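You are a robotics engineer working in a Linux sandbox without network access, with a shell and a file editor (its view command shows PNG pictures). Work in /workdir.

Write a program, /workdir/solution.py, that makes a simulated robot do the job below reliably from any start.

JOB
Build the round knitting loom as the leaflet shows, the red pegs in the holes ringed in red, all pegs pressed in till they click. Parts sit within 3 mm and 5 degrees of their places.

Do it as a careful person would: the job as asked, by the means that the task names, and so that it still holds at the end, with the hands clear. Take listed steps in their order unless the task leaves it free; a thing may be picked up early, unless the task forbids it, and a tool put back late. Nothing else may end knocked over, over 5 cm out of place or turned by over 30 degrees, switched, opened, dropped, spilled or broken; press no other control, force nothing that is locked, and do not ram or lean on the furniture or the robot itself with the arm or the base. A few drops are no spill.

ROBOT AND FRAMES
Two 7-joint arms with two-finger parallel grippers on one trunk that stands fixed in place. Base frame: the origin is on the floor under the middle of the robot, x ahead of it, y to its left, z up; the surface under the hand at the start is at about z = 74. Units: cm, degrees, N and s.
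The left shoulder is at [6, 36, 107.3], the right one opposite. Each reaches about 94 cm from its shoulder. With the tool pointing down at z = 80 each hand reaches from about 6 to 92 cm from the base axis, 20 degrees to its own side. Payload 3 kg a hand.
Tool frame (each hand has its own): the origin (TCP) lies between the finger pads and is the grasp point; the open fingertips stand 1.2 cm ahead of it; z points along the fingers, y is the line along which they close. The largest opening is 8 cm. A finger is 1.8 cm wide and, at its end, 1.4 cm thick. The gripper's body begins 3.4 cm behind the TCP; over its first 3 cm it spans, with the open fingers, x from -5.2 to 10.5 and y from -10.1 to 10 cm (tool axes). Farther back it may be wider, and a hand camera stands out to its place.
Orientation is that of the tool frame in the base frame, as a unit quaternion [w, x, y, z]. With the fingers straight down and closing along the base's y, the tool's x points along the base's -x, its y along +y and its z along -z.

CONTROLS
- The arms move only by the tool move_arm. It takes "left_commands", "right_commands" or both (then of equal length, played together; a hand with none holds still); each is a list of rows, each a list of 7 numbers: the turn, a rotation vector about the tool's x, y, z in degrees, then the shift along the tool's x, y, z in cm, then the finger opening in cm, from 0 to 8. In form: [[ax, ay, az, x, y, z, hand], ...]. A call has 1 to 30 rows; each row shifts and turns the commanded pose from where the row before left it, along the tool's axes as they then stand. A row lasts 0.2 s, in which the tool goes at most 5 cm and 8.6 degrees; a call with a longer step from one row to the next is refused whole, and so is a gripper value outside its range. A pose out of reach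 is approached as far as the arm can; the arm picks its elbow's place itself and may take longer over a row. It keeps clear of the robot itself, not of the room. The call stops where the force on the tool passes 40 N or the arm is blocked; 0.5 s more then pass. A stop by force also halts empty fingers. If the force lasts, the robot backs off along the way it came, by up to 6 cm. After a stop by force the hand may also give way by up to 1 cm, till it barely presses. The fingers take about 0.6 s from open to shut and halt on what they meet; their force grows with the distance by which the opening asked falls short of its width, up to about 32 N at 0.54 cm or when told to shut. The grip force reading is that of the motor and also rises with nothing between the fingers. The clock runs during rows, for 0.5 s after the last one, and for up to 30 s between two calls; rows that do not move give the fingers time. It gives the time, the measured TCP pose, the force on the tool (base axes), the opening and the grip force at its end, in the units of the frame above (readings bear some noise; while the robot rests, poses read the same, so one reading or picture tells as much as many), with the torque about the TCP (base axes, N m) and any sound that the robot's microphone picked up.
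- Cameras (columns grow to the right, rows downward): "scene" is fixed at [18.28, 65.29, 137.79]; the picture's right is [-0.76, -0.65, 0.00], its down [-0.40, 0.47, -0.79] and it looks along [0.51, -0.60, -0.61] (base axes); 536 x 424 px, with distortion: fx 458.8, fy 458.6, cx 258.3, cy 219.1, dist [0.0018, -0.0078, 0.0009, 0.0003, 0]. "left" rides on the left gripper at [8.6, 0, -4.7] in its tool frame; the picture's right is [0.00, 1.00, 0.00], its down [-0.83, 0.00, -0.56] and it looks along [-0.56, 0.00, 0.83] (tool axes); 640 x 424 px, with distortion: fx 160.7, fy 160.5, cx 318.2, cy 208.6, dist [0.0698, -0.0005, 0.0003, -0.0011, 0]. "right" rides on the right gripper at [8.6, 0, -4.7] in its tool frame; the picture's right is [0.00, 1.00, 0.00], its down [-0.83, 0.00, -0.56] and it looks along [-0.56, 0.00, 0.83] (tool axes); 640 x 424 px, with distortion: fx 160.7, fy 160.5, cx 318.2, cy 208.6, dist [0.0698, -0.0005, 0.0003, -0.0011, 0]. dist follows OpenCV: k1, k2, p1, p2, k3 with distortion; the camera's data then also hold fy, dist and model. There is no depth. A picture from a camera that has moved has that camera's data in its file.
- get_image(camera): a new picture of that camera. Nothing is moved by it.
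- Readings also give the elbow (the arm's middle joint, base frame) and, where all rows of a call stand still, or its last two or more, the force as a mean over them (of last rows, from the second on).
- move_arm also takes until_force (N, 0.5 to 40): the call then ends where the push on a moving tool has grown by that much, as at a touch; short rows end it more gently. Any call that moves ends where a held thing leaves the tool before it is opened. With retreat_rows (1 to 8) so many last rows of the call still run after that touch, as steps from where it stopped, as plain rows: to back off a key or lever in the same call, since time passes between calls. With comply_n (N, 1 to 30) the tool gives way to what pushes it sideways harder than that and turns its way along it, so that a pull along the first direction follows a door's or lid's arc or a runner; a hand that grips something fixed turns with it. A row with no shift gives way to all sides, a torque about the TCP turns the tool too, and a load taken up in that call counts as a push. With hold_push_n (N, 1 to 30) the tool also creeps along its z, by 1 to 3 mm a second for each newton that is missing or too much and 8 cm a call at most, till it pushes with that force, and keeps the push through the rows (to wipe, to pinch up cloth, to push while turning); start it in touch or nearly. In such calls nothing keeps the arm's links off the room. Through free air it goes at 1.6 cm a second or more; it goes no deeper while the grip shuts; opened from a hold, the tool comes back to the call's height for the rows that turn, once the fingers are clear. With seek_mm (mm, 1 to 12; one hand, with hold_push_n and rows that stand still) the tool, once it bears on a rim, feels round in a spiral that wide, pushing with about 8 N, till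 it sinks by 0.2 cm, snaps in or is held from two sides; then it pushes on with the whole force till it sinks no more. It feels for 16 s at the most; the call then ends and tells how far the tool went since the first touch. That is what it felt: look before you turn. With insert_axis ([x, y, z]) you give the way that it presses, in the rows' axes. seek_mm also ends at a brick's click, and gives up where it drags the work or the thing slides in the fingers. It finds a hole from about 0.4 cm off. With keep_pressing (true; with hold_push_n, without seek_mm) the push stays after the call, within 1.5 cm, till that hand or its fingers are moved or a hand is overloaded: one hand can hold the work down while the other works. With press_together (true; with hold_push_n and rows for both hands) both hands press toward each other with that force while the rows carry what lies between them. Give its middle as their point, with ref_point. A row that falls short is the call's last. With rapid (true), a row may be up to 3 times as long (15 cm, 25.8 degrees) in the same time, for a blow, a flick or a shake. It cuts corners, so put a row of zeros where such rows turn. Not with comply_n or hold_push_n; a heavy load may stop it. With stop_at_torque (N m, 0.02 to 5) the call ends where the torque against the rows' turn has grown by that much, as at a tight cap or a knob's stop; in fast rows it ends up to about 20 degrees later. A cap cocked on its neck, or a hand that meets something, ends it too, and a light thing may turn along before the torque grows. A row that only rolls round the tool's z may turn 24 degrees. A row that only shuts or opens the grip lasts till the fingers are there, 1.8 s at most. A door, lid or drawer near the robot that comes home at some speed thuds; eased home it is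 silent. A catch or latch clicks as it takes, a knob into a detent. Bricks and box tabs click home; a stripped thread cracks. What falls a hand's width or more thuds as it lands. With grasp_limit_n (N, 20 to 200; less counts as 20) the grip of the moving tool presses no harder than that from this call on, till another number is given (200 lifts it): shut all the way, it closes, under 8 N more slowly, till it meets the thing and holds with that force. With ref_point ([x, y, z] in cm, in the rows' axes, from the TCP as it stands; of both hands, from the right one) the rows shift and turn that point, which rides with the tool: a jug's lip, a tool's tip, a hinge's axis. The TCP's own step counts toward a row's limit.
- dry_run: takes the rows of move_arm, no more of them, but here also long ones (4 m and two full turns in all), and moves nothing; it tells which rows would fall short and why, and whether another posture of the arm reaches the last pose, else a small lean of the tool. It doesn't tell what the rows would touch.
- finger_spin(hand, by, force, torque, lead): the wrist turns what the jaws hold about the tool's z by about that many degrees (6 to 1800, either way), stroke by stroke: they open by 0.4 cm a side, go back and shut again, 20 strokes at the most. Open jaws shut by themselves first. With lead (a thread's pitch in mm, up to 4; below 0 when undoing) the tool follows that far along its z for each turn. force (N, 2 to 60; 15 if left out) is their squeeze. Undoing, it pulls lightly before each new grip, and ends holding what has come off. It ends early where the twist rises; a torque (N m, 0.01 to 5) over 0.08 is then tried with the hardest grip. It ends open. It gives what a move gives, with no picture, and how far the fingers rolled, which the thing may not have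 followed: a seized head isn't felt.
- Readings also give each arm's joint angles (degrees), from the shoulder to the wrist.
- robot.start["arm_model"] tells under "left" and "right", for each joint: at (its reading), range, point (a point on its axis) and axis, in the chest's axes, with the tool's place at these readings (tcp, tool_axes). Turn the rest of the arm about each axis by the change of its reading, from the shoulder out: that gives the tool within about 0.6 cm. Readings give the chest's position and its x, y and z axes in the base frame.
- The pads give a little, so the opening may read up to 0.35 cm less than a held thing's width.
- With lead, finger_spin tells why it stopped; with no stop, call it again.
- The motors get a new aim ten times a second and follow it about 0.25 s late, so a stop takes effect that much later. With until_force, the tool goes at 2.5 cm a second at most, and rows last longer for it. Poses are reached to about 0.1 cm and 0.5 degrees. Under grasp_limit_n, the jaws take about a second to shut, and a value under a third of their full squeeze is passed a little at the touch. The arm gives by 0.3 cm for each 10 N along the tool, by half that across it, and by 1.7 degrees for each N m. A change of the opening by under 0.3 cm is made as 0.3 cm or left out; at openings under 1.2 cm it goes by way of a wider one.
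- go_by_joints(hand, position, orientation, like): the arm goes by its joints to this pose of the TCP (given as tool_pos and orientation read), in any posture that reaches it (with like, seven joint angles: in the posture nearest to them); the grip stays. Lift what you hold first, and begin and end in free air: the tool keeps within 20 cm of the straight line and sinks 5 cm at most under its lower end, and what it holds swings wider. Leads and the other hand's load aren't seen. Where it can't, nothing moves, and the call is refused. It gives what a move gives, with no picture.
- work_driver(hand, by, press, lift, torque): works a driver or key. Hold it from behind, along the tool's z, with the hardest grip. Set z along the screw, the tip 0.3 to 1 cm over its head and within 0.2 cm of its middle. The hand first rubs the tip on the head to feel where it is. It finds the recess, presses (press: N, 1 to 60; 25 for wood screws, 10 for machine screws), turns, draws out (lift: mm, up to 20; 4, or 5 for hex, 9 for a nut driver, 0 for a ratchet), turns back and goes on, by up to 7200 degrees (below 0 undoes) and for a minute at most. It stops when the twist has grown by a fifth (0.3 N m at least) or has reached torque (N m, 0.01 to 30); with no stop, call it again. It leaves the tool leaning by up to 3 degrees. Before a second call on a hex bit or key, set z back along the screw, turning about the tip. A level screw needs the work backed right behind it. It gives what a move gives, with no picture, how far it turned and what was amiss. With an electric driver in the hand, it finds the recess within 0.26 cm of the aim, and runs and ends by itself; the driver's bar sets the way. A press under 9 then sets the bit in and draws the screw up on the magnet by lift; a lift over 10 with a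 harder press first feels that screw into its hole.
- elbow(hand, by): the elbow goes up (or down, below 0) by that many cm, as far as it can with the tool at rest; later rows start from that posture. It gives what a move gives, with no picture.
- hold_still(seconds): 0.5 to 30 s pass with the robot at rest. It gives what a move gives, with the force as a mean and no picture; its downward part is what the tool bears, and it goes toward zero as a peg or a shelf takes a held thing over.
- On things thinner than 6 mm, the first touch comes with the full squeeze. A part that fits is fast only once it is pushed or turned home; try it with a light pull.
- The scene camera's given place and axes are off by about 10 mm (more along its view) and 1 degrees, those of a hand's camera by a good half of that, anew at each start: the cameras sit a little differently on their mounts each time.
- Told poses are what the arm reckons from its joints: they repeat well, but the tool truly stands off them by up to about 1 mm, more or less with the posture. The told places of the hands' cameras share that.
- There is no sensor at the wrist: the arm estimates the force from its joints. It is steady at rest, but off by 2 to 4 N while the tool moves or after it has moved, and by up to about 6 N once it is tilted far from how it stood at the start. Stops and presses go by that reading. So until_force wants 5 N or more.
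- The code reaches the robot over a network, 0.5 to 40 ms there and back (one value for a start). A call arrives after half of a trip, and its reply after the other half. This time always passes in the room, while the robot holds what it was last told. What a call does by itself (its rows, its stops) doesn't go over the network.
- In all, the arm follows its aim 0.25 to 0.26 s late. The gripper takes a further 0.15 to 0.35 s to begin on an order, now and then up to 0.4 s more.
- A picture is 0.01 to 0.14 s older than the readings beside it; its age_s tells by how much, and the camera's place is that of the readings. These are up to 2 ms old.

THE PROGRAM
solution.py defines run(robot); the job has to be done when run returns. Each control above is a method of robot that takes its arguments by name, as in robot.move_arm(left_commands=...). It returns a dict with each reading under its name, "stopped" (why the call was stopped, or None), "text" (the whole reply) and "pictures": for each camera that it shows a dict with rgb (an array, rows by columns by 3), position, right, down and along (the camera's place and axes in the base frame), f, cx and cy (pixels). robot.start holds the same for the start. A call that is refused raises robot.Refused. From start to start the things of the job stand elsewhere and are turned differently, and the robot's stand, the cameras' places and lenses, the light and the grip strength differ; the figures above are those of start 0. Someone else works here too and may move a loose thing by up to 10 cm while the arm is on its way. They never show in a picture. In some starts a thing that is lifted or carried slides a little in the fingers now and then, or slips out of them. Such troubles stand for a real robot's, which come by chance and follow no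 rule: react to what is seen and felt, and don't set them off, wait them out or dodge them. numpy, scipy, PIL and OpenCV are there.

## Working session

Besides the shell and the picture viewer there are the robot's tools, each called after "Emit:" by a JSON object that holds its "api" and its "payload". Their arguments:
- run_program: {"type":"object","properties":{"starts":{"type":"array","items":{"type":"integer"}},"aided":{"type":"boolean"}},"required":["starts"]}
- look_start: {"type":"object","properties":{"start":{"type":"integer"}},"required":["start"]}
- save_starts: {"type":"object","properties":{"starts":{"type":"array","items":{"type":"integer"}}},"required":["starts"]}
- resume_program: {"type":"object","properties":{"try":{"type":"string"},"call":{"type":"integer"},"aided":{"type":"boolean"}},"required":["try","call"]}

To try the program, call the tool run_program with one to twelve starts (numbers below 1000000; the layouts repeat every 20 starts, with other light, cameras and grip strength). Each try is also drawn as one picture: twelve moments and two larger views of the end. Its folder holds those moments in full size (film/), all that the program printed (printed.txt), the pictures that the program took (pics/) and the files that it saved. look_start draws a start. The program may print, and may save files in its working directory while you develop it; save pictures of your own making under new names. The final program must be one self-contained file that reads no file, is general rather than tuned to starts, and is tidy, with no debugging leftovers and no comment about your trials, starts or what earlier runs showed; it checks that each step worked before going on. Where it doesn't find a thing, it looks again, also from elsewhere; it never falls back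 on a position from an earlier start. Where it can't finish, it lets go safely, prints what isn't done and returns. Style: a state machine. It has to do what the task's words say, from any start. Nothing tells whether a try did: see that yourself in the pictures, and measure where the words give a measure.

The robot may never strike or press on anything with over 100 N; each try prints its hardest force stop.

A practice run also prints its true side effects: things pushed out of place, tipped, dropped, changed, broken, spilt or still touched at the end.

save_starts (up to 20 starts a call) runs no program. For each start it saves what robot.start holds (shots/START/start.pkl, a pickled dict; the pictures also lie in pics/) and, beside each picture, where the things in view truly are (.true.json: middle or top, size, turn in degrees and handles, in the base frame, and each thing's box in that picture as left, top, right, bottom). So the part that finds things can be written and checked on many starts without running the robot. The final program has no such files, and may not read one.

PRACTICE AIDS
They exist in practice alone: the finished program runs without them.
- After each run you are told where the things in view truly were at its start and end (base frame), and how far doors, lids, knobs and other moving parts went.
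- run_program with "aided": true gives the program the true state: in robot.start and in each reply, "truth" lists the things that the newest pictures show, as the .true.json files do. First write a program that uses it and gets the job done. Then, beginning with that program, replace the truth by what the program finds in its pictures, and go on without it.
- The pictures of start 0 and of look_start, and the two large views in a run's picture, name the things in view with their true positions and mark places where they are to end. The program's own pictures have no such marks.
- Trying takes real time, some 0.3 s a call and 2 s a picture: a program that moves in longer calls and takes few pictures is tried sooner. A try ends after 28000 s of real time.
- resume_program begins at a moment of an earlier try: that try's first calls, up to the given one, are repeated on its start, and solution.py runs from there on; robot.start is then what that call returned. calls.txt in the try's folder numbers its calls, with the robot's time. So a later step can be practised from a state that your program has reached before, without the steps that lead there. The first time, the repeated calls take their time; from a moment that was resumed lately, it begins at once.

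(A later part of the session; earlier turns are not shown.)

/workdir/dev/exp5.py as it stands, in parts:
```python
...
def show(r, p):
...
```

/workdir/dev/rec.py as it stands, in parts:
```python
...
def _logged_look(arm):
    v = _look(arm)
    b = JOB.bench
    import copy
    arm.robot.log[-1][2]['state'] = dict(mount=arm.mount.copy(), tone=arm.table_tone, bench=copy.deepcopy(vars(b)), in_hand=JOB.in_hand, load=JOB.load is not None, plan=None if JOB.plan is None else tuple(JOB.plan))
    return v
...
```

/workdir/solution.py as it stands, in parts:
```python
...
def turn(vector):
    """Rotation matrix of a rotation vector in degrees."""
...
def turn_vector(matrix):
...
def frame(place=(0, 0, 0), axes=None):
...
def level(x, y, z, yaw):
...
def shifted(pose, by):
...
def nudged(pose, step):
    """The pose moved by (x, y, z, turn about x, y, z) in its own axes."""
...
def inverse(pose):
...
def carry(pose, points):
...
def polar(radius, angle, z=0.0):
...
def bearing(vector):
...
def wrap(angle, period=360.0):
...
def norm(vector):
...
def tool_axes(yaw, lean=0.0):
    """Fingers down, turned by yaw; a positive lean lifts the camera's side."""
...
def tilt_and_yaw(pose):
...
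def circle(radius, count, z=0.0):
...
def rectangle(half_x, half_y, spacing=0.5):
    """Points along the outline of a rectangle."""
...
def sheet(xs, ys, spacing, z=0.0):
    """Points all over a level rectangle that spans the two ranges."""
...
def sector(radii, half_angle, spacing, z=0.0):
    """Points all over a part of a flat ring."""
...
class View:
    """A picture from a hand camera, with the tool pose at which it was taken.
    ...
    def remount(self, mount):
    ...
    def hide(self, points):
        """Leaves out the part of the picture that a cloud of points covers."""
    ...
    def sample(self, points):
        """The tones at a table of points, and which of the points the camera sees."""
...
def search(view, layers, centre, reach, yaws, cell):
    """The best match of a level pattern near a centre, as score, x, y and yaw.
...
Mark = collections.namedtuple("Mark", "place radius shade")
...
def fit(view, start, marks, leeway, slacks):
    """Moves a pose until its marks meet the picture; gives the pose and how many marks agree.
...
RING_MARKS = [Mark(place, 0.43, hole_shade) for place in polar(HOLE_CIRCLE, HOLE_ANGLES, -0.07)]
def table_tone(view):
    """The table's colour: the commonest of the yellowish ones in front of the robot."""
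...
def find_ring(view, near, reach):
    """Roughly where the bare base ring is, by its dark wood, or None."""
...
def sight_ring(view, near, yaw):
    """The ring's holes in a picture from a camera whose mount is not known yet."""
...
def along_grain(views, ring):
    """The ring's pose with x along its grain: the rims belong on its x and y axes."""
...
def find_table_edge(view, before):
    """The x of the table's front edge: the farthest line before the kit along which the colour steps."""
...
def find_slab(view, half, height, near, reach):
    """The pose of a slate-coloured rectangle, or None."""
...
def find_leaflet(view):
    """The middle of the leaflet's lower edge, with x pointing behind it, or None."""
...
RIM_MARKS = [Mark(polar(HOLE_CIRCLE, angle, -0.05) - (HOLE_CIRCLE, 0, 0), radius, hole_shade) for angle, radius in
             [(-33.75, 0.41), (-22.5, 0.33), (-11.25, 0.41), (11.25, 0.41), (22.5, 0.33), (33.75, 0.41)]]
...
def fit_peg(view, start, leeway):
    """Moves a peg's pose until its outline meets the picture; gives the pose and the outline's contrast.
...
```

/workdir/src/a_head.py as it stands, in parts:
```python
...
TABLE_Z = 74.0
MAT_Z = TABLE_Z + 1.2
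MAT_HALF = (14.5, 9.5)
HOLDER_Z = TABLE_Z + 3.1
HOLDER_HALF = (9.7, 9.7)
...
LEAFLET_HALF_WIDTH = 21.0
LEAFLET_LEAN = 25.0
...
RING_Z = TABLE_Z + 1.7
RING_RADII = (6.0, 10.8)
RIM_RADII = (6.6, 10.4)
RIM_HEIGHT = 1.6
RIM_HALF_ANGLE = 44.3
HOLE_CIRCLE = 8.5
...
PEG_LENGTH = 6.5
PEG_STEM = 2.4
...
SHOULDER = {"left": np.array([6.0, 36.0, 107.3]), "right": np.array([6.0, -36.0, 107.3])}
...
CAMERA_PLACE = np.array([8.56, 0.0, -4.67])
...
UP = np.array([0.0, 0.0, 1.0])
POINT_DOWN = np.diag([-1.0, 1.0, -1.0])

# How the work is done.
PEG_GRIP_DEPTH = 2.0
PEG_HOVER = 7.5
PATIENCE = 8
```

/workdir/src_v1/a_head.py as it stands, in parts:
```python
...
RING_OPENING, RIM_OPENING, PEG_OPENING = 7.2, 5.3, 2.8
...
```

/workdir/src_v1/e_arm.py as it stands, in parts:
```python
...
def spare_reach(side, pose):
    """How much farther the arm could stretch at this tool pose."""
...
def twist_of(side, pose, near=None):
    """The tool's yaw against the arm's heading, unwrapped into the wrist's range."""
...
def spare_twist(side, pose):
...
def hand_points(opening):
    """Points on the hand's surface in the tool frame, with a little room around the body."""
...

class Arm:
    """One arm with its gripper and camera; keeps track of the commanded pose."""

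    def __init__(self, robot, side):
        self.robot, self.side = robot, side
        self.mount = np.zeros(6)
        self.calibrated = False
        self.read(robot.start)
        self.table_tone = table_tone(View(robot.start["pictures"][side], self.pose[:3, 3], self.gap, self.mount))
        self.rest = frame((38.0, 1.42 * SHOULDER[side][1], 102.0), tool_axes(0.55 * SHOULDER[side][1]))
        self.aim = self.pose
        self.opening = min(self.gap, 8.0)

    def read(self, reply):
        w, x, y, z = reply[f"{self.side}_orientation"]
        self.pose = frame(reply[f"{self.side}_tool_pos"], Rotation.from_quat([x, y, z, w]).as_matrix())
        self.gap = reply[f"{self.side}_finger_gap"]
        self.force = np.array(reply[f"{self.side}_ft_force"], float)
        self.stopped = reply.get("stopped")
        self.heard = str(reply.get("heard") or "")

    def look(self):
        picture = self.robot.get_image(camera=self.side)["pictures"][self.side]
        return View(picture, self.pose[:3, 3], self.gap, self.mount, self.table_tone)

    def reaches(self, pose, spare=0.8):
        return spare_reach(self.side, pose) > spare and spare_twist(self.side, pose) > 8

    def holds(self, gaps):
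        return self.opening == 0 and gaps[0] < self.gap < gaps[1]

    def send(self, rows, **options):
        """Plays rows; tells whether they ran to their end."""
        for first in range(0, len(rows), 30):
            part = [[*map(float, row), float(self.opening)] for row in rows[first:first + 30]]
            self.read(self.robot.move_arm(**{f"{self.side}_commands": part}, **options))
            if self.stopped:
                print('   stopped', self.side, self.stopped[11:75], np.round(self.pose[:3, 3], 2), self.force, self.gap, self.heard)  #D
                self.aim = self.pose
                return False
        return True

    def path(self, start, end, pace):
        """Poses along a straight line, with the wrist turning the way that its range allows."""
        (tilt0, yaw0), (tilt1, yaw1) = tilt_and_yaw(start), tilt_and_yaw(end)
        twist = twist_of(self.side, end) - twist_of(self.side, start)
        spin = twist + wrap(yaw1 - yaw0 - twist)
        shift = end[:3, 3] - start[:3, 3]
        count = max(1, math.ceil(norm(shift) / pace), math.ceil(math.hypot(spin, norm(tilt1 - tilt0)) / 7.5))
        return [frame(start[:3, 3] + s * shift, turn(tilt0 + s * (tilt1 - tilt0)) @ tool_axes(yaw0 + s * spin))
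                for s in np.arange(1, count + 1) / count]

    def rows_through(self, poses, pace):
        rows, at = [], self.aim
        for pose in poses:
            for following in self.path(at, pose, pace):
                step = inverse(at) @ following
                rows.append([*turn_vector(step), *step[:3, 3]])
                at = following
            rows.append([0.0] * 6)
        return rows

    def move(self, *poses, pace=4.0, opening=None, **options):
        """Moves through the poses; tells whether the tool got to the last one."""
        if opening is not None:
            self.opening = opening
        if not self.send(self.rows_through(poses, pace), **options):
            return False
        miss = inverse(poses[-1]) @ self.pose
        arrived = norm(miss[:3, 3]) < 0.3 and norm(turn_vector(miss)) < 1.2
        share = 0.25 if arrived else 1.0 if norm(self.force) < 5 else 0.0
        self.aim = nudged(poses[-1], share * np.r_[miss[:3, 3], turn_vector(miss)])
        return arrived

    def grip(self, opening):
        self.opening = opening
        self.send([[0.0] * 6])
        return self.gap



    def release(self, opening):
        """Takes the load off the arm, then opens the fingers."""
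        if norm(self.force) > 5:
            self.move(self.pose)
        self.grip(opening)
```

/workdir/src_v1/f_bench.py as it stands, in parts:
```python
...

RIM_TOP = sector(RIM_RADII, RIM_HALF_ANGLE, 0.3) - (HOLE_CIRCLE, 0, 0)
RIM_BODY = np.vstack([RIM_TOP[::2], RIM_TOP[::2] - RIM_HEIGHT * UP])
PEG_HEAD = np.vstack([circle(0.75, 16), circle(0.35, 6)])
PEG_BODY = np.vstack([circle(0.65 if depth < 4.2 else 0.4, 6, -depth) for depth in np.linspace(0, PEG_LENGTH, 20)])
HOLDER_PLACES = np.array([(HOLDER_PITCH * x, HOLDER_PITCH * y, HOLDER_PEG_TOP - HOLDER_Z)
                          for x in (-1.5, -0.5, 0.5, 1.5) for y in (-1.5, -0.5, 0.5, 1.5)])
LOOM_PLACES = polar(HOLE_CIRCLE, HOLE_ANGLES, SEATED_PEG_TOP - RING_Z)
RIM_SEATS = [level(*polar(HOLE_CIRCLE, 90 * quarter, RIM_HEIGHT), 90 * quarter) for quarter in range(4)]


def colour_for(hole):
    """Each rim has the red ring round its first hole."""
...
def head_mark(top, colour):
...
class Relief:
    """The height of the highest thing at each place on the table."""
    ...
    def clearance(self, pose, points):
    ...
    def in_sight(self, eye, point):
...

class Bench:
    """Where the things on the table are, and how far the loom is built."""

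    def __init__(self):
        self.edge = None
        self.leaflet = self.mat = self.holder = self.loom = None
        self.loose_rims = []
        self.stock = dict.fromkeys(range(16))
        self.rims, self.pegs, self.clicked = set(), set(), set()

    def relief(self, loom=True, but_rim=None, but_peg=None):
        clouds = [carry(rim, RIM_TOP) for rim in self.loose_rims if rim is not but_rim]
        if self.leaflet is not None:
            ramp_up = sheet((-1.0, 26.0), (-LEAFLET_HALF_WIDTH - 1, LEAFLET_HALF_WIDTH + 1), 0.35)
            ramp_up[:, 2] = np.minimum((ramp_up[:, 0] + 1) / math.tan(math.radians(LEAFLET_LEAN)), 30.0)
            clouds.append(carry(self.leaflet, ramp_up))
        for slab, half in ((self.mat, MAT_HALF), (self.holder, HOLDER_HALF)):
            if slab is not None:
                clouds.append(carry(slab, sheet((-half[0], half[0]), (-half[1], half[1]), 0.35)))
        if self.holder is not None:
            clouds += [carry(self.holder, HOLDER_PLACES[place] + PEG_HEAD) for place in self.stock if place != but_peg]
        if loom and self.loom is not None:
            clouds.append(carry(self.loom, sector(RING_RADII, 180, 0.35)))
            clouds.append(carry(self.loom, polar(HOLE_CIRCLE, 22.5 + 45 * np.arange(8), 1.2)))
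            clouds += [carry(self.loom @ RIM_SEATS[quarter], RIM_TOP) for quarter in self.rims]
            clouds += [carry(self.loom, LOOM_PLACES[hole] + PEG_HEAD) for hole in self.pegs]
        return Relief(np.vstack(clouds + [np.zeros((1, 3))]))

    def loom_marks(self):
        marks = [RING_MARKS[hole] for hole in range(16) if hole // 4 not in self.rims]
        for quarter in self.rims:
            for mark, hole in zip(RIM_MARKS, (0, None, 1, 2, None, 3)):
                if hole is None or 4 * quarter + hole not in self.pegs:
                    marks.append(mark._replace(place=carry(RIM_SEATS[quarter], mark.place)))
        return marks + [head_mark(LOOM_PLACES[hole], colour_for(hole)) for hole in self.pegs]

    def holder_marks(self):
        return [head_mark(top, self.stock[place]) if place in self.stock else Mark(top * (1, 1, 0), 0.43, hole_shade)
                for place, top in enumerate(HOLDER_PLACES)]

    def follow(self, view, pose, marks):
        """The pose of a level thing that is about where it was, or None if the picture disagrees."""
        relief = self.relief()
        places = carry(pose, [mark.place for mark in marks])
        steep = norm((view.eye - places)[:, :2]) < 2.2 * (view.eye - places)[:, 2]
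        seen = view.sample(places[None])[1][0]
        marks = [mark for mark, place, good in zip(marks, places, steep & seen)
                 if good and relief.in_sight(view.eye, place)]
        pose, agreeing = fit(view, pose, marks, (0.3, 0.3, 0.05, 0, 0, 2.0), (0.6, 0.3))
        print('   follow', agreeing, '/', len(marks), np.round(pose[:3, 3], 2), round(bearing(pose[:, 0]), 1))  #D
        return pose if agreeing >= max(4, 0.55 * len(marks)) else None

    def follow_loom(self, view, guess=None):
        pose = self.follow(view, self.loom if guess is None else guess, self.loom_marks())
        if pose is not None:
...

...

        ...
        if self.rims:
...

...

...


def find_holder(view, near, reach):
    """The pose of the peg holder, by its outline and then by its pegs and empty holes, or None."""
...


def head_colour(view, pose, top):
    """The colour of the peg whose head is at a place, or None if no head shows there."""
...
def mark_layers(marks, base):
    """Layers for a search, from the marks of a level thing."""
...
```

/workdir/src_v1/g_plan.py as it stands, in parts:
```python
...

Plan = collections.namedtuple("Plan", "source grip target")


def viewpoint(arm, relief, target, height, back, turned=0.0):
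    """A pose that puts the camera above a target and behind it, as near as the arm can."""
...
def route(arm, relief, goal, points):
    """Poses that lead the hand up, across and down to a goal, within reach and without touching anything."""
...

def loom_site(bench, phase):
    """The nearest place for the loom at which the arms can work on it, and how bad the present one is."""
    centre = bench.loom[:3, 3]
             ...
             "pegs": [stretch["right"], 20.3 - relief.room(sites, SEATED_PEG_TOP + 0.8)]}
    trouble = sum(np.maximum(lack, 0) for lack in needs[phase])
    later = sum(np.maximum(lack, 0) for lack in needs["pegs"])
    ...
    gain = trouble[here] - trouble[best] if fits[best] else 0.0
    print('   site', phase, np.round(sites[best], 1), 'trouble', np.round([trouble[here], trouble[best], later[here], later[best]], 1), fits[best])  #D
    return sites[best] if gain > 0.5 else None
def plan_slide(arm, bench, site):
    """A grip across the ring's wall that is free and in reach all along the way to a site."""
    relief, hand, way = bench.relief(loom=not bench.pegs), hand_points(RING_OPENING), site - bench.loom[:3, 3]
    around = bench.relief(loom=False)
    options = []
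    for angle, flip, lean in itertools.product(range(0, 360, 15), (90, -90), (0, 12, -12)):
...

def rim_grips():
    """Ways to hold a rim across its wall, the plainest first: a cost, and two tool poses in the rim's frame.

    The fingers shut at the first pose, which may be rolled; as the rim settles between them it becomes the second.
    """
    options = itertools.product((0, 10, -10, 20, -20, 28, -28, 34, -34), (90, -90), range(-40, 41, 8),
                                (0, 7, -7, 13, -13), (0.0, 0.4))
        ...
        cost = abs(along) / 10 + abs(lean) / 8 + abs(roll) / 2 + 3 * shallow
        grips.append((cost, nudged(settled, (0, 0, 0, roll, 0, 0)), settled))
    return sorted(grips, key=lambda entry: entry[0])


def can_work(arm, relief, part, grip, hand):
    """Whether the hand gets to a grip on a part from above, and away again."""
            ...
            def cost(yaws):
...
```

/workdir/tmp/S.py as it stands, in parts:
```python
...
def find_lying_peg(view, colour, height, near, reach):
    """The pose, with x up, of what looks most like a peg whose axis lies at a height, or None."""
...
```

```bash
cd /workdir; python - <<'E'
def sub(p,a,b,n=1):
    s=open(p).read(); assert s.count(a)>=1,(p,a); open(p,'w').write(s.replace(a,b) if n==0 else s.replace(a,b,n))
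def cut(p,a,b,new):
    s=open(p).read(); i=s.index(a); j=s.index(b,i) if b else len(s); open(p,'w').write(s[:i]+new+s[j:])
cut('src/e_arm.py','class Arm:',None,'''class Arm:
    """One arm with its gripper and camera; keeps track of the commanded pose and of the part in the hand."""

    def __init__(self, robot, side):
        self.robot, self.side = robot, side
        self.mount, self.calibrated = np.zeros(6), False
        self.part = self.in_hand = None
        self.clicks = 0
        self.read(robot.start)
        self.aim, self.opening = self.pose, min(self.gap, 8.0)
        self.table_tone = table_tone(View(robot.start["pictures"][side], self.pose[:3, 3], self.gap, self.mount))
        self.rest = frame((38.0, 1.42 * SHOULDER[side][1], 102.0), tool_axes(0.55 * SHOULDER[side][1]))

    def read(self, reply):
        w, x, y, z = reply[f"{self.side}_orientation"]
        self.pose = frame(reply[f"{self.side}_tool_pos"], Rotation.from_quat([x, y, z, w]).as_matrix())
        self.gap = reply[f"{self.side}_finger_gap"]
        self.force = np.array(reply[f"{self.side}_ft_force"], float)
        self.stopped = bool(reply.get("stopped"))
        self.clicks += any(sound in str(reply.get("heard")) for sound in ("snap", "click"))

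    def look(self):
        picture = self.robot.get_image(camera=self.side)["pictures"][self.side]
        return View(picture, self.pose[:3, 3], self.gap, self.mount, self.table_tone)

    def reaches(self, pose, spare=0.8):
        return spare_reach(self.side, pose) > spare and spare_twist(self.side, pose) > 8

    def holds(self, part):
        return self.opening == 0 and part.gaps[0] < self.gap < part.gaps[1]

    def carrying(self, pose):
        """The tool pose that brings the part in the hand to a pose."""
        return pose @ inverse(self.in_hand)

    def height_over(self, pose):
        """How far the part in the hand is above a pose."""
        return (self.pose @ self.in_hand - pose)[2, 3]

    def send(self, rows, **options):
        """Plays rows; tells whether they ran to their end."""
        for first in range(0, len(rows), 30):
            part = [[*map(float, row), float(self.opening)] for row in rows[first:first + 30]]
            self.read(self.robot.move_arm(**{f"{self.side}_commands": part}, **options))
            if self.stopped:
                print('   stopped', self.side, self.robot.log[-1][2]['stopped'][11:75], np.round(self.pose[:3, 3], 2), self.force, self.gap)  #D
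                self.aim = self.pose
                return False
        return True

    def path(self, start, end, pace):
        """Poses along a straight line, with the wrist turning the way that its range allows."""
        (tilt0, yaw0), (tilt1, yaw1) = tilt_and_yaw(start), tilt_and_yaw(end)
        twist = twist_of(self.side, end) - twist_of(self.side, start)
        spin = twist + wrap(yaw1 - yaw0 - twist)
        shift = end[:3, 3] - start[:3, 3]
        count = max(1, math.ceil(norm(shift) / pace), math.ceil((abs(spin) + norm(tilt1 - tilt0)) / 8.0))
        return [frame(start[:3, 3] + s * shift, turn(tilt0 + s * (tilt1 - tilt0)) @ tool_axes(yaw0 + s * spin))
                for s in np.arange(1, count + 1) / count]

    def rows_through(self, poses, pace):
        rows, at = [], self.aim
        for pose in poses:
            for following in self.path(at, pose, pace):
                step = inverse(at) @ following
                rows.append([*turn_vector(step), *step[:3, 3]])
                at = following
            rows.append(STILL)
        return rows

    def move(self, *poses, pace=4.0, opening=None, **options):
        """Moves through the poses; tells whether the tool got to the last one."""
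        if opening is not None:
            self.opening = opening
        if not self.send(self.rows_through(poses, pace), **options):
            return False
        miss = inverse(poses[-1]) @ self.pose
        arrived = norm(miss[:3, 3]) < 0.3 and norm(turn_vector(miss)) < 1.2
        share = 0.25 if arrived else 1.0 if norm(self.force) < 5 else 0.0
        self.aim = nudged(poses[-1], share * np.r_[miss[:3, 3], turn_vector(miss)])
        return arrived

    def rise(self, height, pace=1.0):
        self.move(shifted(self.pose, height * UP), pace=pace)

    def seek(self):
        """Feels round for the hole or the dowels under the part in the hand."""
        self.send([STILL] * 3, hold_push_n=8, seek_mm=5, insert_axis=(-self.pose[2, :3]).tolist())
        self.aim = self.pose

    def grip(self, opening):
        self.opening = opening
        self.send([STILL])

    def release(self, opening):
        """Takes the load off the arm, then opens the fingers."""
        if norm(self.force) > 5:
            self.move(self.pose)
        self.grip(opening)
        self.part = None


''')
sub('src/a_head.py','POINT_DOWN = np.diag([-1.0, 1.0, -1.0])\n','POINT_DOWN = np.diag([-1.0, 1.0, -1.0])\nSTILL = (0.0,) * 6\n')

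p='src/f_bench.py'
cut(p,'RIM_TOP = sector','HOLDER_PLACES =','''RIM_TOP = sector(RIM_RADII, RIM_HALF_ANGLE, 0.3) - (HOLE_CIRCLE, 0, 0)
PEG_HEAD = np.vstack([circle(0.75, 16), circle(0.35, 6)])

# A part: how wide the fingers open for it, the gaps that they show when they hold it, and points on it.
Part = collections.namedtuple("Part", "opening gaps body")
RING = Part(7.2, (4.5, 5.4), sector(RING_RADII, 180, 0.35))
RIM = Part(5.3, (3.5, 4.4), np.vstack([RIM_TOP[::2], RIM_TOP[::2] - RIM_HEIGHT * UP]))
PEG = Part(2.8, (1.0, 1.7), np.vstack([circle(0.65 if depth < PEG_LENGTH - PEG_STEM else 0.4, 6, -depth)
                                       for depth in np.linspace(0, PEG_LENGTH, 20)]))

''')
cut(p,'class Bench:','def find_holder','''class Bench:
    """Where the things on the table are, and how far the loom is built."""

    def __init__(self):
        self.edge = self.leaflet = self.mat = self.holder = self.loom = None
        self.loose_rims = []
        self.stock = dict.fromkeys(range(16))
        self.rims, self.pegs, self.clicked = set(), set(), set()

    def seat(self, quarter):
        return self.loom @ RIM_SEATS[quarter]

    def in_loom(self, hole, yaw=0.0):
        return level(*carry(self.loom, LOOM_PLACES[hole]), yaw)

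    def in_holder(self, place, yaw=0.0):
        return level(*carry(self.holder, HOLDER_PLACES[place]), yaw)

    def next_hole(self, colour):
        return min(hole for hole in range(16) if hole not in self.pegs and colour_for(hole) == colour)

    def wanted(self):
        """How many pegs of each colour the loom still lacks."""
        return collections.Counter(colour_for(hole) for hole in range(16) if hole not in self.pegs)

    def missing(self):
        """The colours of which the holder has too few, red first."""
        return sorted(self.wanted() - collections.Counter(self.stock.values()))

    def leaflet_points(self):
        if self.leaflet is None:
            return np.zeros((0, 3))
        points = sheet((-1.0, 26.0), (-LEAFLET_HALF_WIDTH - 1, LEAFLET_HALF_WIDTH + 1), 0.35)
        points[:, 2] = np.minimum((points[:, 0] + 1) / math.tan(math.radians(LEAFLET_LEAN)), 30.0)
        return carry(self.leaflet, points)

    def relief(self, loom=True, but_rim=None, but_peg=None):
        clouds = [self.leaflet_points()] + [carry(rim, RIM_TOP) for rim in self.loose_rims if rim is not but_rim]
        for slab, (length, width) in ((self.mat, MAT_HALF), (self.holder, HOLDER_HALF)):
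            if slab is not None:
                clouds.append(carry(slab, sheet((-length, length), (-width, width), 0.35)))
        if self.holder is not None:
            clouds += [carry(self.in_holder(place), PEG_HEAD) for place in self.stock if place != but_peg]
        if loom and self.loom is not None:
            clouds += [carry(self.loom, RING.body), carry(self.loom, DOWEL_TOPS)]
            clouds += [carry(self.seat(quarter), RIM_TOP) for quarter in self.rims]
            clouds += [carry(self.in_loom(hole), PEG_HEAD) for hole in self.pegs]
        return Relief(np.vstack(clouds))

    def loom_marks(self):
        marks = [RING_MARKS[hole] for hole in range(16) if hole // 4 not in self.rims]
        for quarter in self.rims:
            for mark, hole in zip(RIM_MARKS, (0, None, 1, 2, None, 3)):
                if hole is None or 4 * quarter + hole not in self.pegs:
                    marks.append(mark._replace(place=carry(RIM_SEATS[quarter], mark.place)))
        return marks + [head_mark(LOOM_PLACES[hole], colour_for(hole)) for hole in self.pegs]

    def holder_marks(self):
        return [head_mark(top, self.stock[place]) if place in self.stock else Mark(top * (1, 1, 0), 0.43, hole_shade)
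                for place, top in enumerate(HOLDER_PLACES)]

    def match(self, view, pose, marks):
        """Fits a level thing that is about where it was: its pose, and how many marks agree of those that should show."""
        relief = self.relief()
        places = carry(pose, [mark.place for mark in marks])
        steep = norm((view.eye - places)[:, :2]) < 2.2 * (view.eye - places)[:, 2]
        seen = view.sample(places[None])[1][0]
        marks = [mark for mark, place, good in zip(marks, places, steep & seen)
                 if good and relief.in_sight(view.eye, place)]
        fitted, agreeing = fit(view, pose, marks, (0.3, 0.3, 0.05, 0, 0, 2.0), (0.6, 0.3))
        print('   follow', agreeing, '/', len(marks), np.round(fitted[:3, 3], 2), round(bearing(fitted[:, 0]), 1))  #D
        return level(*fitted[:2, 3], pose[2, 3], bearing(fitted[:, 0])), agreeing, len(marks)

    def follow_loom(self, view):
        """Brings the loom's pose up to date; tells whether the picture bears it out."""
        pose, agreeing, expected = self.match(view, self.loom, self.loom_marks())
        found = agreeing >= max(4, 0.5 * expected)
        self.loom = pose if found else self.loom
        return found

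    def loom_is_gone(self, view):
        """Whether a picture that shows little of the loom speaks against its being where it was."""
        _, agreeing, expected = self.match(view, self.loom, self.loom_marks())
        return expected >= 5 and agreeing < 0.41 * expected

    def follow_holder(self, view):
        pose, agreeing, expected = self.match(view, self.holder, self.holder_marks())
        found = agreeing >= max(4, 0.5 * expected)
        self.holder = pose if found else self.holder
        return found

    def find_loom(self, view, near, reach):
        """Finds the loom anew, as far as it is built."""
        layers = mark_layers(self.loom_marks(), RING_Z)
        if self.rims:
            reds = [carry(RIM_SEATS[quarter], RIM_MARKS[0].place + circle(0.85, 8)) for quarter in self.rims]
            layers.append((RING_Z + RIM_HEIGHT, redness, np.vstack(reds), 0.2))
        alike = 22.5 if not self.rims else 90.0 if len(self.rims) == 4 and len(self.pegs) in (0, 4, 16) else 360.0
        yaws = bearing(self.loom[:, 0]) + np.arange(-alike / 2, alike / 2, 1.5)
        score, x, y, yaw = search(view, layers, near, reach, yaws, 0.14)
        print('   find loom', round(score, 2), x, y, yaw)  #D
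        before, self.loom = self.loom, level(x, y, RING_Z, yaw)
        if score < 0.5 or not self.follow_loom(view):
            self.loom = before
            return False
        if not self.rims:
            self.loom = along_grain([view], self.loom)
        return True

    def note_rims(self, view, near, reach):
        """Brings the lists of the loose and the seated rims up to date with a picture."""
        relief = self.relief()
        for rim in find_rims(view, near, reach):
            away, quarter = min((norm(carry(rim, RIM_ENDS) - carry(self.seat(quarter), RIM_ENDS)).max(), quarter)
                                for quarter in range(4))
            if away < 0.35:
                self.rims.add(quarter)
            elif (away > 1.5 or quarter not in self.rims) and relief.in_sight(view.eye, rim[:3, 3] + 6 * UP):
                self.loose_rims = [rim] + [other for other in self.loose_rims if norm((rim - other)[:3, 3]) > 3.5]

    def find_stray(self, view, colour, near):
        """Guesses at the pose of a peg that lies about, one for each height at which it might lie."""
        view.hide(self.leaflet_points()[::3], 8)
        for peg in [self.in_holder(place) for place in self.stock] + [self.in_loom(hole) for hole in self.pegs]:
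            showing = PEG.body[PEG.body[:, 2] > PEG_STEM - PEG_LENGTH]
            view.hide(carry(peg, showing), 3)
        guesses = [find_lying_peg(view, colour, z + 0.7, near, 16) for z in (TABLE_Z, RING_Z, HOLDER_Z)]
        return [guess for guess in guesses if guess is not None]


''')
sub(p,'RIM_SEATS = [','DOWEL_TOPS = polar(HOLE_CIRCLE, 22.5 + 45 * np.arange(8), 1.2)\nRIM_ENDS = np.array([RIM_MARKS[0].place, RIM_MARKS[-1].place])\nRIM_SEATS = [')

p='src/g_plan.py'
sub(p,'''Plan = collections.namedtuple("Plan", "source grip target")


''','')
sub(p,'''    relief, hand, way = bench.relief(loom=not bench.pegs), hand_points(RING_OPENING), site - bench.loom[:3, 3]
    around = bench.relief(loom=False)
''','''    around, hand, way = bench.relief(loom=False), hand_points(RING.opening), site - bench.loom[:3, 3]
''')
cut(p,'def can_work',None,'''def can_work(arm, relief, pose, hand):
    """Whether the hand gets to a pose from above, and away again."""
    poses = [shifted(pose, rise * UP) for rise in (0.0, 2.0, 5.0)]
    return all(arm.reaches(pose) for pose in poses) and all(relief.clearance(pose, hand) > 0.1 for pose in poses)


def plan_quarter(arm, bench, relief, grip):
    """The farthest free quarter on which a rim can be seated by a grip, or None."""
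    quarters = sorted(set(range(4)) - bench.rims, key=lambda quarter: -bench.seat(quarter)[0, 3])
    hand = hand_points(RIM.opening)
    return next((quarter for quarter in quarters if can_work(arm, relief, bench.seat(quarter) @ grip, hand)), None)


def plan_rim(arm, bench):
    """Which rim to take next and by which of the grips, or None; best is a grip that also seats it."""
    hand, relief, grips = hand_points(RIM.opening), bench.relief(), rim_grips()
    lowest, plan = np.inf, None
    for order, rim in enumerate(sorted(bench.loose_rims, key=lambda rim: norm(rim[:3, 3] - SHOULDER[arm.side]))):
        around = bench.relief(but_rim=rim)
        for grip in itertools.takewhile(lambda grip: grip.cost + order / 2 < lowest, grips):
            if can_work(arm, around, rim @ grip.first, hand):
                quarter = plan_quarter(arm, bench, relief, grip.settled)
                onward = 20 if quarter is None else abs(twist_of(arm.side, bench.seat(quarter) @ grip.settled)
                                                        - twist_of(arm.side, rim @ grip.first)) / 300
                if grip.cost + order / 2 + onward < lowest:
                    lowest, plan = grip.cost + order / 2 + onward, (rim, grip)
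    print('   plan rim', round(lowest, 1))  #D
    return plan


def plan_rim_rest(arm, bench):
    """A free place on the mat at which the rim in the hand can be laid down, or None."""
    relief, hand = bench.relief(), hand_points(RIM.opening)
    footprint = np.vstack([RIM_TOP + (x, 0, -RIM_HEIGHT) for x in (-2.6, 0, 2.6)])
    sites = carry(bench.mat, sheet((-7, 9), (-2, 2), 2.0, RIM_HEIGHT))
    for yaw, site in itertools.product((0, 180, 30, -30, 150, -150, 60, -60, 120, -120, 90, -90), sites):
        rim = level(*site, bearing(bench.mat[:, 0]) + yaw)
        if relief.clearance(rim, footprint) > -0.1 and can_work(arm, relief, arm.carrying(rim), hand):
            return rim
    return None


def peg_yaws(arm, relief, top, grip, carrying):
    """The yaws at which the hand can work on an upright peg, each with a cost.

    A peg that is to be taken should be in sight; one that is carried should have no other behind its tip.
    """
    hand, wide = hand_points(PEG.opening), hand_points(PEG.opening + 1.0)
    beside_tip = [(0, y, -depth) for y in (-0.9, -0.4, 0.4, 0.9) for depth in (4.5, 5.5, 6.5, 7.3)]
    costs = {}
    for yaw in range(0, 360, 10):
        peg = level(*top[:3, 3], yaw)
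        if not can_work(arm, relief, peg @ grip, hand):
            continue
        raised = shifted(peg, PEG_HOVER * UP)
        eye = carry(raised @ grip, CAMERA_PLACE)
        if carrying:
            behind = [eye + ray * (peg[2, 3] - 4.0 - eye[2]) / ray[2] for ray in carry(raised, beside_tip) - eye]
            hidden = 3 * np.mean([not relief.in_sight(eye, point) for point in behind]) ** 0.5
        else:
            hidden = 2 * (not relief.in_sight(eye, peg[:3, 3]))
        twist = abs(twist_of(arm.side, peg @ grip) - twist_of(arm.side, arm.pose))
        cramped = int(relief.clearance(peg @ grip, wide) < 0.1) + int(spare_twist(arm.side, peg @ grip) < 25)
        costs[yaw] = hidden + cramped + twist / 200
    return costs


def plan_peg(arm, bench, colour):
    """Which peg of the holder to take, at which yaw and by which grip, so that it also goes into its hole."""
    places = sorted((place for place in bench.stock if bench.stock[place] == colour),
                    key=lambda place: norm(bench.in_holder(place)[:3, 3] - SHOULDER[arm.side]))
    for lean in (0, 5, 9, 14, 20, 26):
        grip = frame(-PEG_GRIP_DEPTH * UP, tool_axes(0, lean))
        if peg_yaws(arm, bench.relief(), bench.in_loom(bench.next_hole(colour)), grip, True):
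            for place in places:
                yaws = peg_yaws(arm, bench.relief(but_peg=place), bench.in_holder(place), grip, False)
                if yaws:
                    print('   plan peg', colour, place, lean, min(yaws, key=yaws.get))  #D
                    return place, min(yaws, key=yaws.get), grip
    return None


def plan_stow(arm, bench, grip):
    """An empty place of the holder and a yaw at which a peg can be stood in it by a grip, or None."""
    relief, hand = bench.relief(), hand_points(PEG.opening)
    options = []
    for place, yaw in itertools.product(set(range(16)) - set(bench.stock), range(0, 360, 10)):
        pose = bench.in_holder(place, yaw) @ grip
        if can_work(arm, relief, pose, hand):
            ahead = (pose[:3, 3] - SHOULDER[arm.side]) * (1, 1, 0)
            outward = pose[:3, 2] @ ahead / norm(ahead)
            options.append((abs(twist_of(arm.side, pose)) / 400 - outward, place, yaw))
    return min(options)[1:] if options else None


def plan_stray(arm, bench, peg):
    """A grip on a lying peg by which it can also be stood in the holder, or None."""
    relief, hand = bench.relief(), hand_points(PEG.opening)
    options = itertools.product((70, 76), (0, 15, -15, 30, -30), (2.2, 1.6, 3.0), (0.9, 1.1))
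    for lean, roll, depth, out in sorted(options, key=lambda option: abs(option[1])):
        grip = level(0, 0, -depth, roll) @ frame((out, 0, 0), tool_axes(0, lean))
        if can_work(arm, relief, peg @ grip, hand) and plan_stow(arm, bench, grip):
            print('   plan stray', arm.side, lean, roll, depth, out)  #D
            return grip
    return None
''')
sub(p,'''def rim_grips():
    """Ways to hold a rim across its wall, the plainest first: a cost, and two tool poses in the rim's frame.

    The fingers shut at the first pose, which may be rolled; as the rim settles between them it becomes the second.
    """
''','''RimGrip = collections.namedtuple("RimGrip", "cost first settled")


def rim_grips():
    """Ways to hold a rim across its wall, the plainest first, as tool poses in the rim's frame.

    The fingers shut at the first pose, which may be rolled; the rim then settles squarely between them.
    """
''')
sub(p,"grips.append((cost, nudged(settled, (0, 0, 0, roll, 0, 0)), settled))\n    return sorted(grips, key=lambda entry: entry[0])","grips.append(RimGrip(cost, nudged(settled, (0, 0, 0, roll, 0, 0)), settled))\n    return sorted(grips, key=lambda grip: grip.cost)")
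E
cat > src/h_job.py <<'E'


# ---------------------------------------------------------------- the state machine

State = enum.Enum("State", """SURVEY CHOOSE CALIBRATE FIND_LOOM SLIDE_LOOM
                              FIND_RIMS PICK_RIM SEAT_RIM LAY_RIM
                              FIND_PEGS PICK_PEG SEAT_PEG PRESS_PEG FIND_STRAY PICK_STRAY STOW_PEG
                              INSPECT GIVE_UP FINISH END""")


class Job:
    """Each state is a method that does one step, checks it and names the next state."""

    def __init__(self, robot):
        self.robot = robot
        self.left, self.right = Arm(robot, "left"), Arm(robot, "right")
        self.arm = None
        self.bench = Bench()
        self.overview = None
        self.loom_lost = False
        self.sited = set()
        self.colour = self.stray = None
        self.presses = collections.Counter()
        self.visits = collections.Counter()

    def run(self):
        """Steps through the states; gives up when one comes round too often without the loom growing."""
        state, best = State.SURVEY, 0
        while state is not State.END:
            built = len(self.bench.rims) + len(self.bench.pegs)
            if built > best:
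                best = built
                self.visits.clear()
            self.visits[state] += 1
            if self.visits[state] > PATIENCE and state is not State.CHOOSE:
                state = State.GIVE_UP
            print(state.name)  #D
            try:
                state = getattr(self, state.name.lower())()
            except self.robot.Refused:
                print('   REFUSED', traceback.format_exc()[-300:])  #D
                state = {State.GIVE_UP: State.FINISH, State.FINISH: State.END}.get(state, State.GIVE_UP)
        self.report()

    def report(self):
        bench = self.bench
        undone = {"rims are not seated": 4 - len(bench.rims), "pegs are not in the loom": 16 - len(bench.pegs),
                  "pegs have not clicked": len(bench.pegs - bench.clicked)}
        lines = [f"{count} {what}" for what, count in undone.items() if count]
        print("Not done: " + "; ".join(lines) + "." if lines else "Done: the loom is built.")

    # ------------------------------------------------------------ helpers shared by the states

    def use(self, arm):
        """Makes an arm the working one, with the other out of its way."""
        if arm is not self.arm:
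            self.arm = self.left if arm is self.right else self.right
            self.travel(self.arm.rest)
            self.arm = arm
        return arm

    def swerve(self, state):
        """A direction to look from, another one each time that a state comes round."""
        return (0, 40, -40)[(self.visits[state] - 1) % 3]

    def travel(self, goal, opening=None):
        """Takes the working hand and its part to a pose in free air; tells whether both got there."""
        arm = self.arm
        points = hand_points(max(arm.gap, opening or 0))
        if arm.part:
            points = np.vstack([points, carry(arm.in_hand, arm.part.body)])
        for _ in range(3):
            if arm.part and not arm.holds(arm.part):
                break
            if arm.move(*route(arm, self.bench.relief(), goal, points), opening=opening):
                return not arm.part or arm.holds(arm.part)
            print('   travel missed', np.round(goal[:3, 3], 1), np.round(arm.pose[:3, 3], 1))  #D
            if arm.stopped:
                arm.rise(2.0)
        return False

    def look_at(self, target, height, back=4.0, turned=0.0):
        """A picture of a place from above, or None if the arm cannot get there."""
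        arm = self.arm
        pose = viewpoint(arm, self.bench.relief(), np.asarray(target, float), height, back, turned)
        if pose is None or not self.travel(pose):
            return None
        view = arm.look()
        if arm.part:
            view.hide(carry(view.tool @ arm.in_hand, arm.part.body))
        return view

    def take(self, part, pose, way_in):
        """Comes down on a grip and shuts the fingers; tells whether they hold the part."""
        arm = self.arm
        arm.move(shifted(pose, way_in), pace=2.0, opening=part.opening, until_force=10)
        if not arm.stopped:
            arm.move(pose, pace=0.5, until_force=9)
        if norm((arm.pose - pose)[:3, 3]) < 0.3:
            arm.grip(0)
            print('   gripped', arm.gap, arm.force, np.round((arm.pose - pose)[:3, 3], 2))  #D
            if arm.holds(part):
                arm.part = part
                return True
            arm.release(part.opening)
        arm.move(shifted(arm.pose, 2 * way_in), pace=2.0)
        return False

    def let_go(self, rise):
        self.arm.release(self.arm.part.opening)
        self.arm.rise(rise, pace=2.5)

    def lost_part(self):
        """Tells whether the part has slipped out of the fingers, and if so opens them."""
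        if self.arm.holds(self.arm.part):
            return False
        print('   LOST')  #D
        self.let_go(3.0)
        return True

    def read_overview(self):
        """Finds the furniture and the bare ring in the picture of the whole table."""
        bench, view = self.bench, self.overview
        mat = find_slab(view, MAT_HALF, MAT_Z, np.array([70.0, 38.0]), 24)
        holder = find_holder(view, np.array([70.0, -25.0]), 24)
        centre = find_ring(view, np.array([68.0, 5.0]), 28)
        if centre is None or mat is None or holder is None:
            return False
        bench.mat, bench.holder, bench.leaflet = mat, holder, find_leaflet(view)
        if not self.left.calibrated:
            bench.loom = frame(centre)
        kit = [carry(mat, rectangle(*MAT_HALF)), carry(holder, rectangle(*HOLDER_HALF)), centre + circle(9, 16)]
        bench.edge = find_table_edge(view, np.vstack(kit)[:, 0].min())
        print('   survey', bench.edge, [None if p is None else (np.round(p[:2, 3], 1), round(bearing(p[:, 0]))) for p in (bench.leaflet, bench.mat, bench.holder)])  #D
        return True

    def measure_rim(self):
        """Sees how the rim sits in the fingers; gives the picture and whether the rim showed in it."""
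        arm = self.arm
        view = arm.look()
        rim, agreeing = fit(view, view.tool @ arm.in_hand, RIM_MARKS, (0.3, 0.4, 0.25, 2, 2, 3), (0.8, 0.4, 0.3))
        print('   held rim', agreeing, np.round(np.r_[(inverse(view.tool @ arm.in_hand) @ rim)[:3, 3], turn_vector(inverse(view.tool @ arm.in_hand) @ rim)], 2).tolist())  #D
        if agreeing >= 4:
            arm.in_hand = inverse(view.tool) @ rim
        view.hide(carry(view.tool @ arm.in_hand, RIM.body))
        return view, agreeing >= 3

    def measure_peg(self):
        """Sees how the peg sits in the fingers, where it mostly slides lengthwise; gives the picture."""
        arm = self.arm
        view = arm.look()
        peg, contrast = fit_peg([view], view.tool @ arm.in_hand, (0.5, 0.15, 1.0, 1, 8, 0), (0.04, 0.1, 0.5, 0.5, 0.6, 1))
        change = inverse(view.tool @ arm.in_hand) @ peg  #D
        print('   held peg', round(contrast, 2), 'head', np.round(change[:3, 3], 2), 'tip', np.round(carry(change, (0, 0, -6.5)) + 6.5 * UP, 2))  #D
        arm.in_hand = inverse(view.tool) @ peg
        view.hide(carry(peg, PEG.body))
        return view

    def enter(self, home):
        """Lowers the peg's tip into the hole under a pose; tells whether it is in, else it is lifted again."""
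        arm = self.arm
        arm.move(arm.carrying(shifted(home, 3.1 * UP)), pace=2.0)
        arm.aim = arm.pose
        arm.move(*(arm.carrying(shifted(home, up * UP)) for up in (2.9, 1.0)), pace=0.3, until_force=10)
        print('   entered', round(arm.height_over(home), 2), arm.force)  #D
        if arm.height_over(home) > PEG_STEM - 0.7:
            arm.seek()
            print('   sought', round(arm.height_over(home), 2), arm.force, np.round((arm.pose @ arm.in_hand - home)[:2, 3], 2))  #D
        if arm.height_over(home) < PEG_STEM - 0.6 and arm.holds(PEG):
            return True
        arm.rise(3.0)
        return False

    # ------------------------------------------------------------ states: the table and the ring

    def survey(self):
        """Looks over the whole table."""
        arm = self.use(self.left)
        axes = tool_axes(0, -8)
        eye = np.array([40.0, 8.0 + 0.3 * self.swerve(State.SURVEY), 112.0])
        self.travel(frame(eye - axes @ CAMERA_PLACE, axes))
        self.overview = arm.look()
        return State.CHOOSE if self.read_overview() else State.SURVEY

    def choose(self):
        """Takes the steps in the leaflet's order."""
        bench = self.bench
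        if not self.left.calibrated:
            return State.CALIBRATE
        if self.loom_lost:
            return State.FIND_LOOM
        if self.arm.part:
            return State.SEAT_PEG
        if bench.phase() not in self.sited:
            return State.SLIDE_LOOM
        if not self.right.calibrated:
            return State.CALIBRATE
        if bench.phase() == "rims":
            counted = len(bench.rims) + len(bench.loose_rims) >= 4 or self.visits[State.FIND_RIMS] > 1
            return State.PICK_RIM if bench.loose_rims and counted else State.FIND_RIMS
        if any(self.presses[hole] < 2 for hole in bench.pegs - bench.clicked):
            return State.PRESS_PEG
        if not bench.wanted():
            return State.INSPECT
        if None in bench.stock.values():
            return State.FIND_PEGS
        at_hand = set(bench.wanted()) & set(bench.stock.values())
        if bench.missing() and (self.visits[State.FIND_STRAY] < 2 or not at_hand):
            return State.FIND_STRAY
        self.colour = min(at_hand)
        return State.PICK_PEG

    def calibrate(self):
        """Learns from the bare ring how a hand's camera sits, and where the ring is."""
        arm = self.use(self.right if self.left.calibrated else self.left)
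        bench, views, poses = self.bench, [], []
        for turned, height, back in ((0, 20, 3), (65, 15, 8), (-65, 15, 8)):
            view = self.look_at(bench.loom[:3, 3], height, back, turned + self.swerve(State.CALIBRATE) / 4)
            pose = view and sight_ring(view, bench.loom[:3, 3], bearing((poses or [bench.loom])[0][:, 0]))
            if pose is None:
                return State.SURVEY if arm is self.left else State.FIND_LOOM
            views.append(view)
            poses.append(pose)
        result = calibrate(views, poses)
        if result is None:
            return State.CALIBRATE
        arm.mount, ring = result
        arm.calibrated = True
        self.place_loom(along_grain(views, ring))
        if arm is self.left:
            self.overview.remount(arm.mount)
            self.read_overview()
        return State.CHOOSE

    def place_loom(self, pose):
        """Notes where the loom is; if it has been moved, its site has to be judged anew."""
        if norm((pose - self.bench.loom)[:3, 3]) > 1.0:
            self.sited.clear()
        self.bench.loom, self.loom_lost = pose, False

    def find_loom(self):
        """Looks for a loom that is no longer where it was."""
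        arm, bench = self.use(self.arm if self.arm.calibrated else self.left), self.bench
        before = bench.loom
        for turned, offset in ((0, (0, 0, 0)), (40, (0, 9, 0)), (-40, (0, -9, 0)), (0, (-9, 0, 0))):
            near = before[:3, 3] + offset
            view = self.look_at(near, 24, turned=turned + self.swerve(State.FIND_LOOM))
            if arm.part and self.lost_part():
                bench.forget_stock()
            if view and bench.find_loom(view, near, 14):
                found, bench.loom = bench.loom, before
                self.place_loom(found)
                return State.CHOOSE
        return State.FIND_LOOM

    def slide_loom(self):
        """Draws the loom to where the arms have reach and room for the next step, if it is not there."""
        bench = self.bench
        site = None if bench.pegs or self.visits[State.SLIDE_LOOM] > 5 else loom_site(bench)
        pose = None if site is None else plan_slide(self.left, bench, site)
        if pose is None:
            self.sited.add(bench.phase())
            return State.CHOOSE
        arm, grip = self.use(self.left), inverse(bench.loom) @ pose
        if not self.travel(shifted(pose, 9 * UP), RING.opening):
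            return State.SLIDE_LOOM
        if not bench.follow_loom(arm.look()) or not self.take(RING, bench.loom @ grip, 3.5 * UP):
            return State.FIND_LOOM
        start = arm.pose
        arm.move(shifted(bench.loom @ grip, site - bench.loom[:3, 3]), pace=1.0, until_force=20)
        bench.loom = shifted(bench.loom, (arm.pose - start)[:3, 3] * (1, 1, 0))
        self.let_go(9.0)
        return State.SLIDE_LOOM if bench.follow_loom(arm.look()) else State.FIND_LOOM

    # ------------------------------------------------------------ states: the rims

    def find_rims(self):
        """Looks for the loose rims: on the mat first, then all round it and round the loom."""
        self.use(self.left)
        bench = self.bench
        bench.loose_rims = []
        places = [*carry(bench.mat, [(-5, 0, 0), (13, 0, 0), (0, -17, 0), (4, 16, 0), (-14, 0, 0)]),
                  *(bench.loom[:3, 3] + [(0, 0, 0), (0, -14, 0), (-10, 14, 0)])]
        for count, place in enumerate(places):
            view = self.look_at(place, 19, turned=self.swerve(State.FIND_RIMS))
            if view:
                bench.note_rims(view, place, 16)
            if count and len(bench.loose_rims) + len(bench.rims) >= 4:
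                break
        return State.CHOOSE

    def pick_rim(self):
        """Takes a loose rim; one that is held awkwardly is first laid down for a better grip."""
        arm, bench = self.use(self.left), self.bench
        plan = plan_rim(arm, bench)
        if plan is None:
            return State.FIND_RIMS
        noted, grip = plan
        if not self.travel(shifted(noted @ grip.first, 6.5 * UP), RIM.opening):
            return State.FIND_RIMS
        view = arm.look()
        rim, agreeing = fit(view, noted, RIM_MARKS, (0.5, 0.5, 0.5, 5, 5, 3), (0.8, 0.45, 0.3))
        bench.loose_rims = [other for other in bench.loose_rims if other is not noted]
        print('   rim at', agreeing, np.round(rim[:3, 3], 2), np.round(rim[:3, 2], 2), round(bearing(rim[:, 0])), 'grip', grip.cost, np.round(grip.first[:3, 3], 1), np.round(tilt_and_yaw(grip.first)[0]))  #D
        if agreeing < 5:
            bench.note_rims(view, noted[:3, 3], 12)
            return State.CHOOSE
        if not self.take(RIM, rim @ grip.first, 2.6 * rim[:3, 2]):
            return State.FIND_RIMS
        arm.in_hand = inverse(grip.settled)
        awkward = grip.cost > 4.0
        if not awkward and not self.measure_rim()[1]:
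            self.let_go(6.0)
            return State.FIND_RIMS
        arm.rise(3.0)
        return State.LAY_RIM if awkward and not self.visits[State.LAY_RIM] else State.SEAT_RIM

    def seat_rim(self):
        """Lowers the rim in the hand onto its two dowels."""
        arm, bench = self.arm, self.bench
        quarter = plan_quarter(arm, bench, bench.relief(), inverse(arm.in_hand))
        if quarter is None:
            return State.LAY_RIM

        def over(out, up):
            return arm.carrying(bench.seat(quarter) @ frame((out, 0, up)))

        for up, in_place in ((9.0, bench.follow_loom), (3.2, lambda view: not bench.loom_is_gone(view))):
            if not self.travel(over(0.5, up)):
                return State.CHOOSE if self.lost_part() else State.SEAT_RIM
            if not in_place(self.measure_rim()[0]):
                self.loom_lost = True
                return State.LAY_RIM
        out = 0.3 if bench.rims & {(quarter - 1) % 4, (quarter + 1) % 4} else 0.0
        arm.move(over(out, 2.2), over(out, 1.4), over(0, 1.4), over(0, -0.3), pace=0.3, until_force=18)
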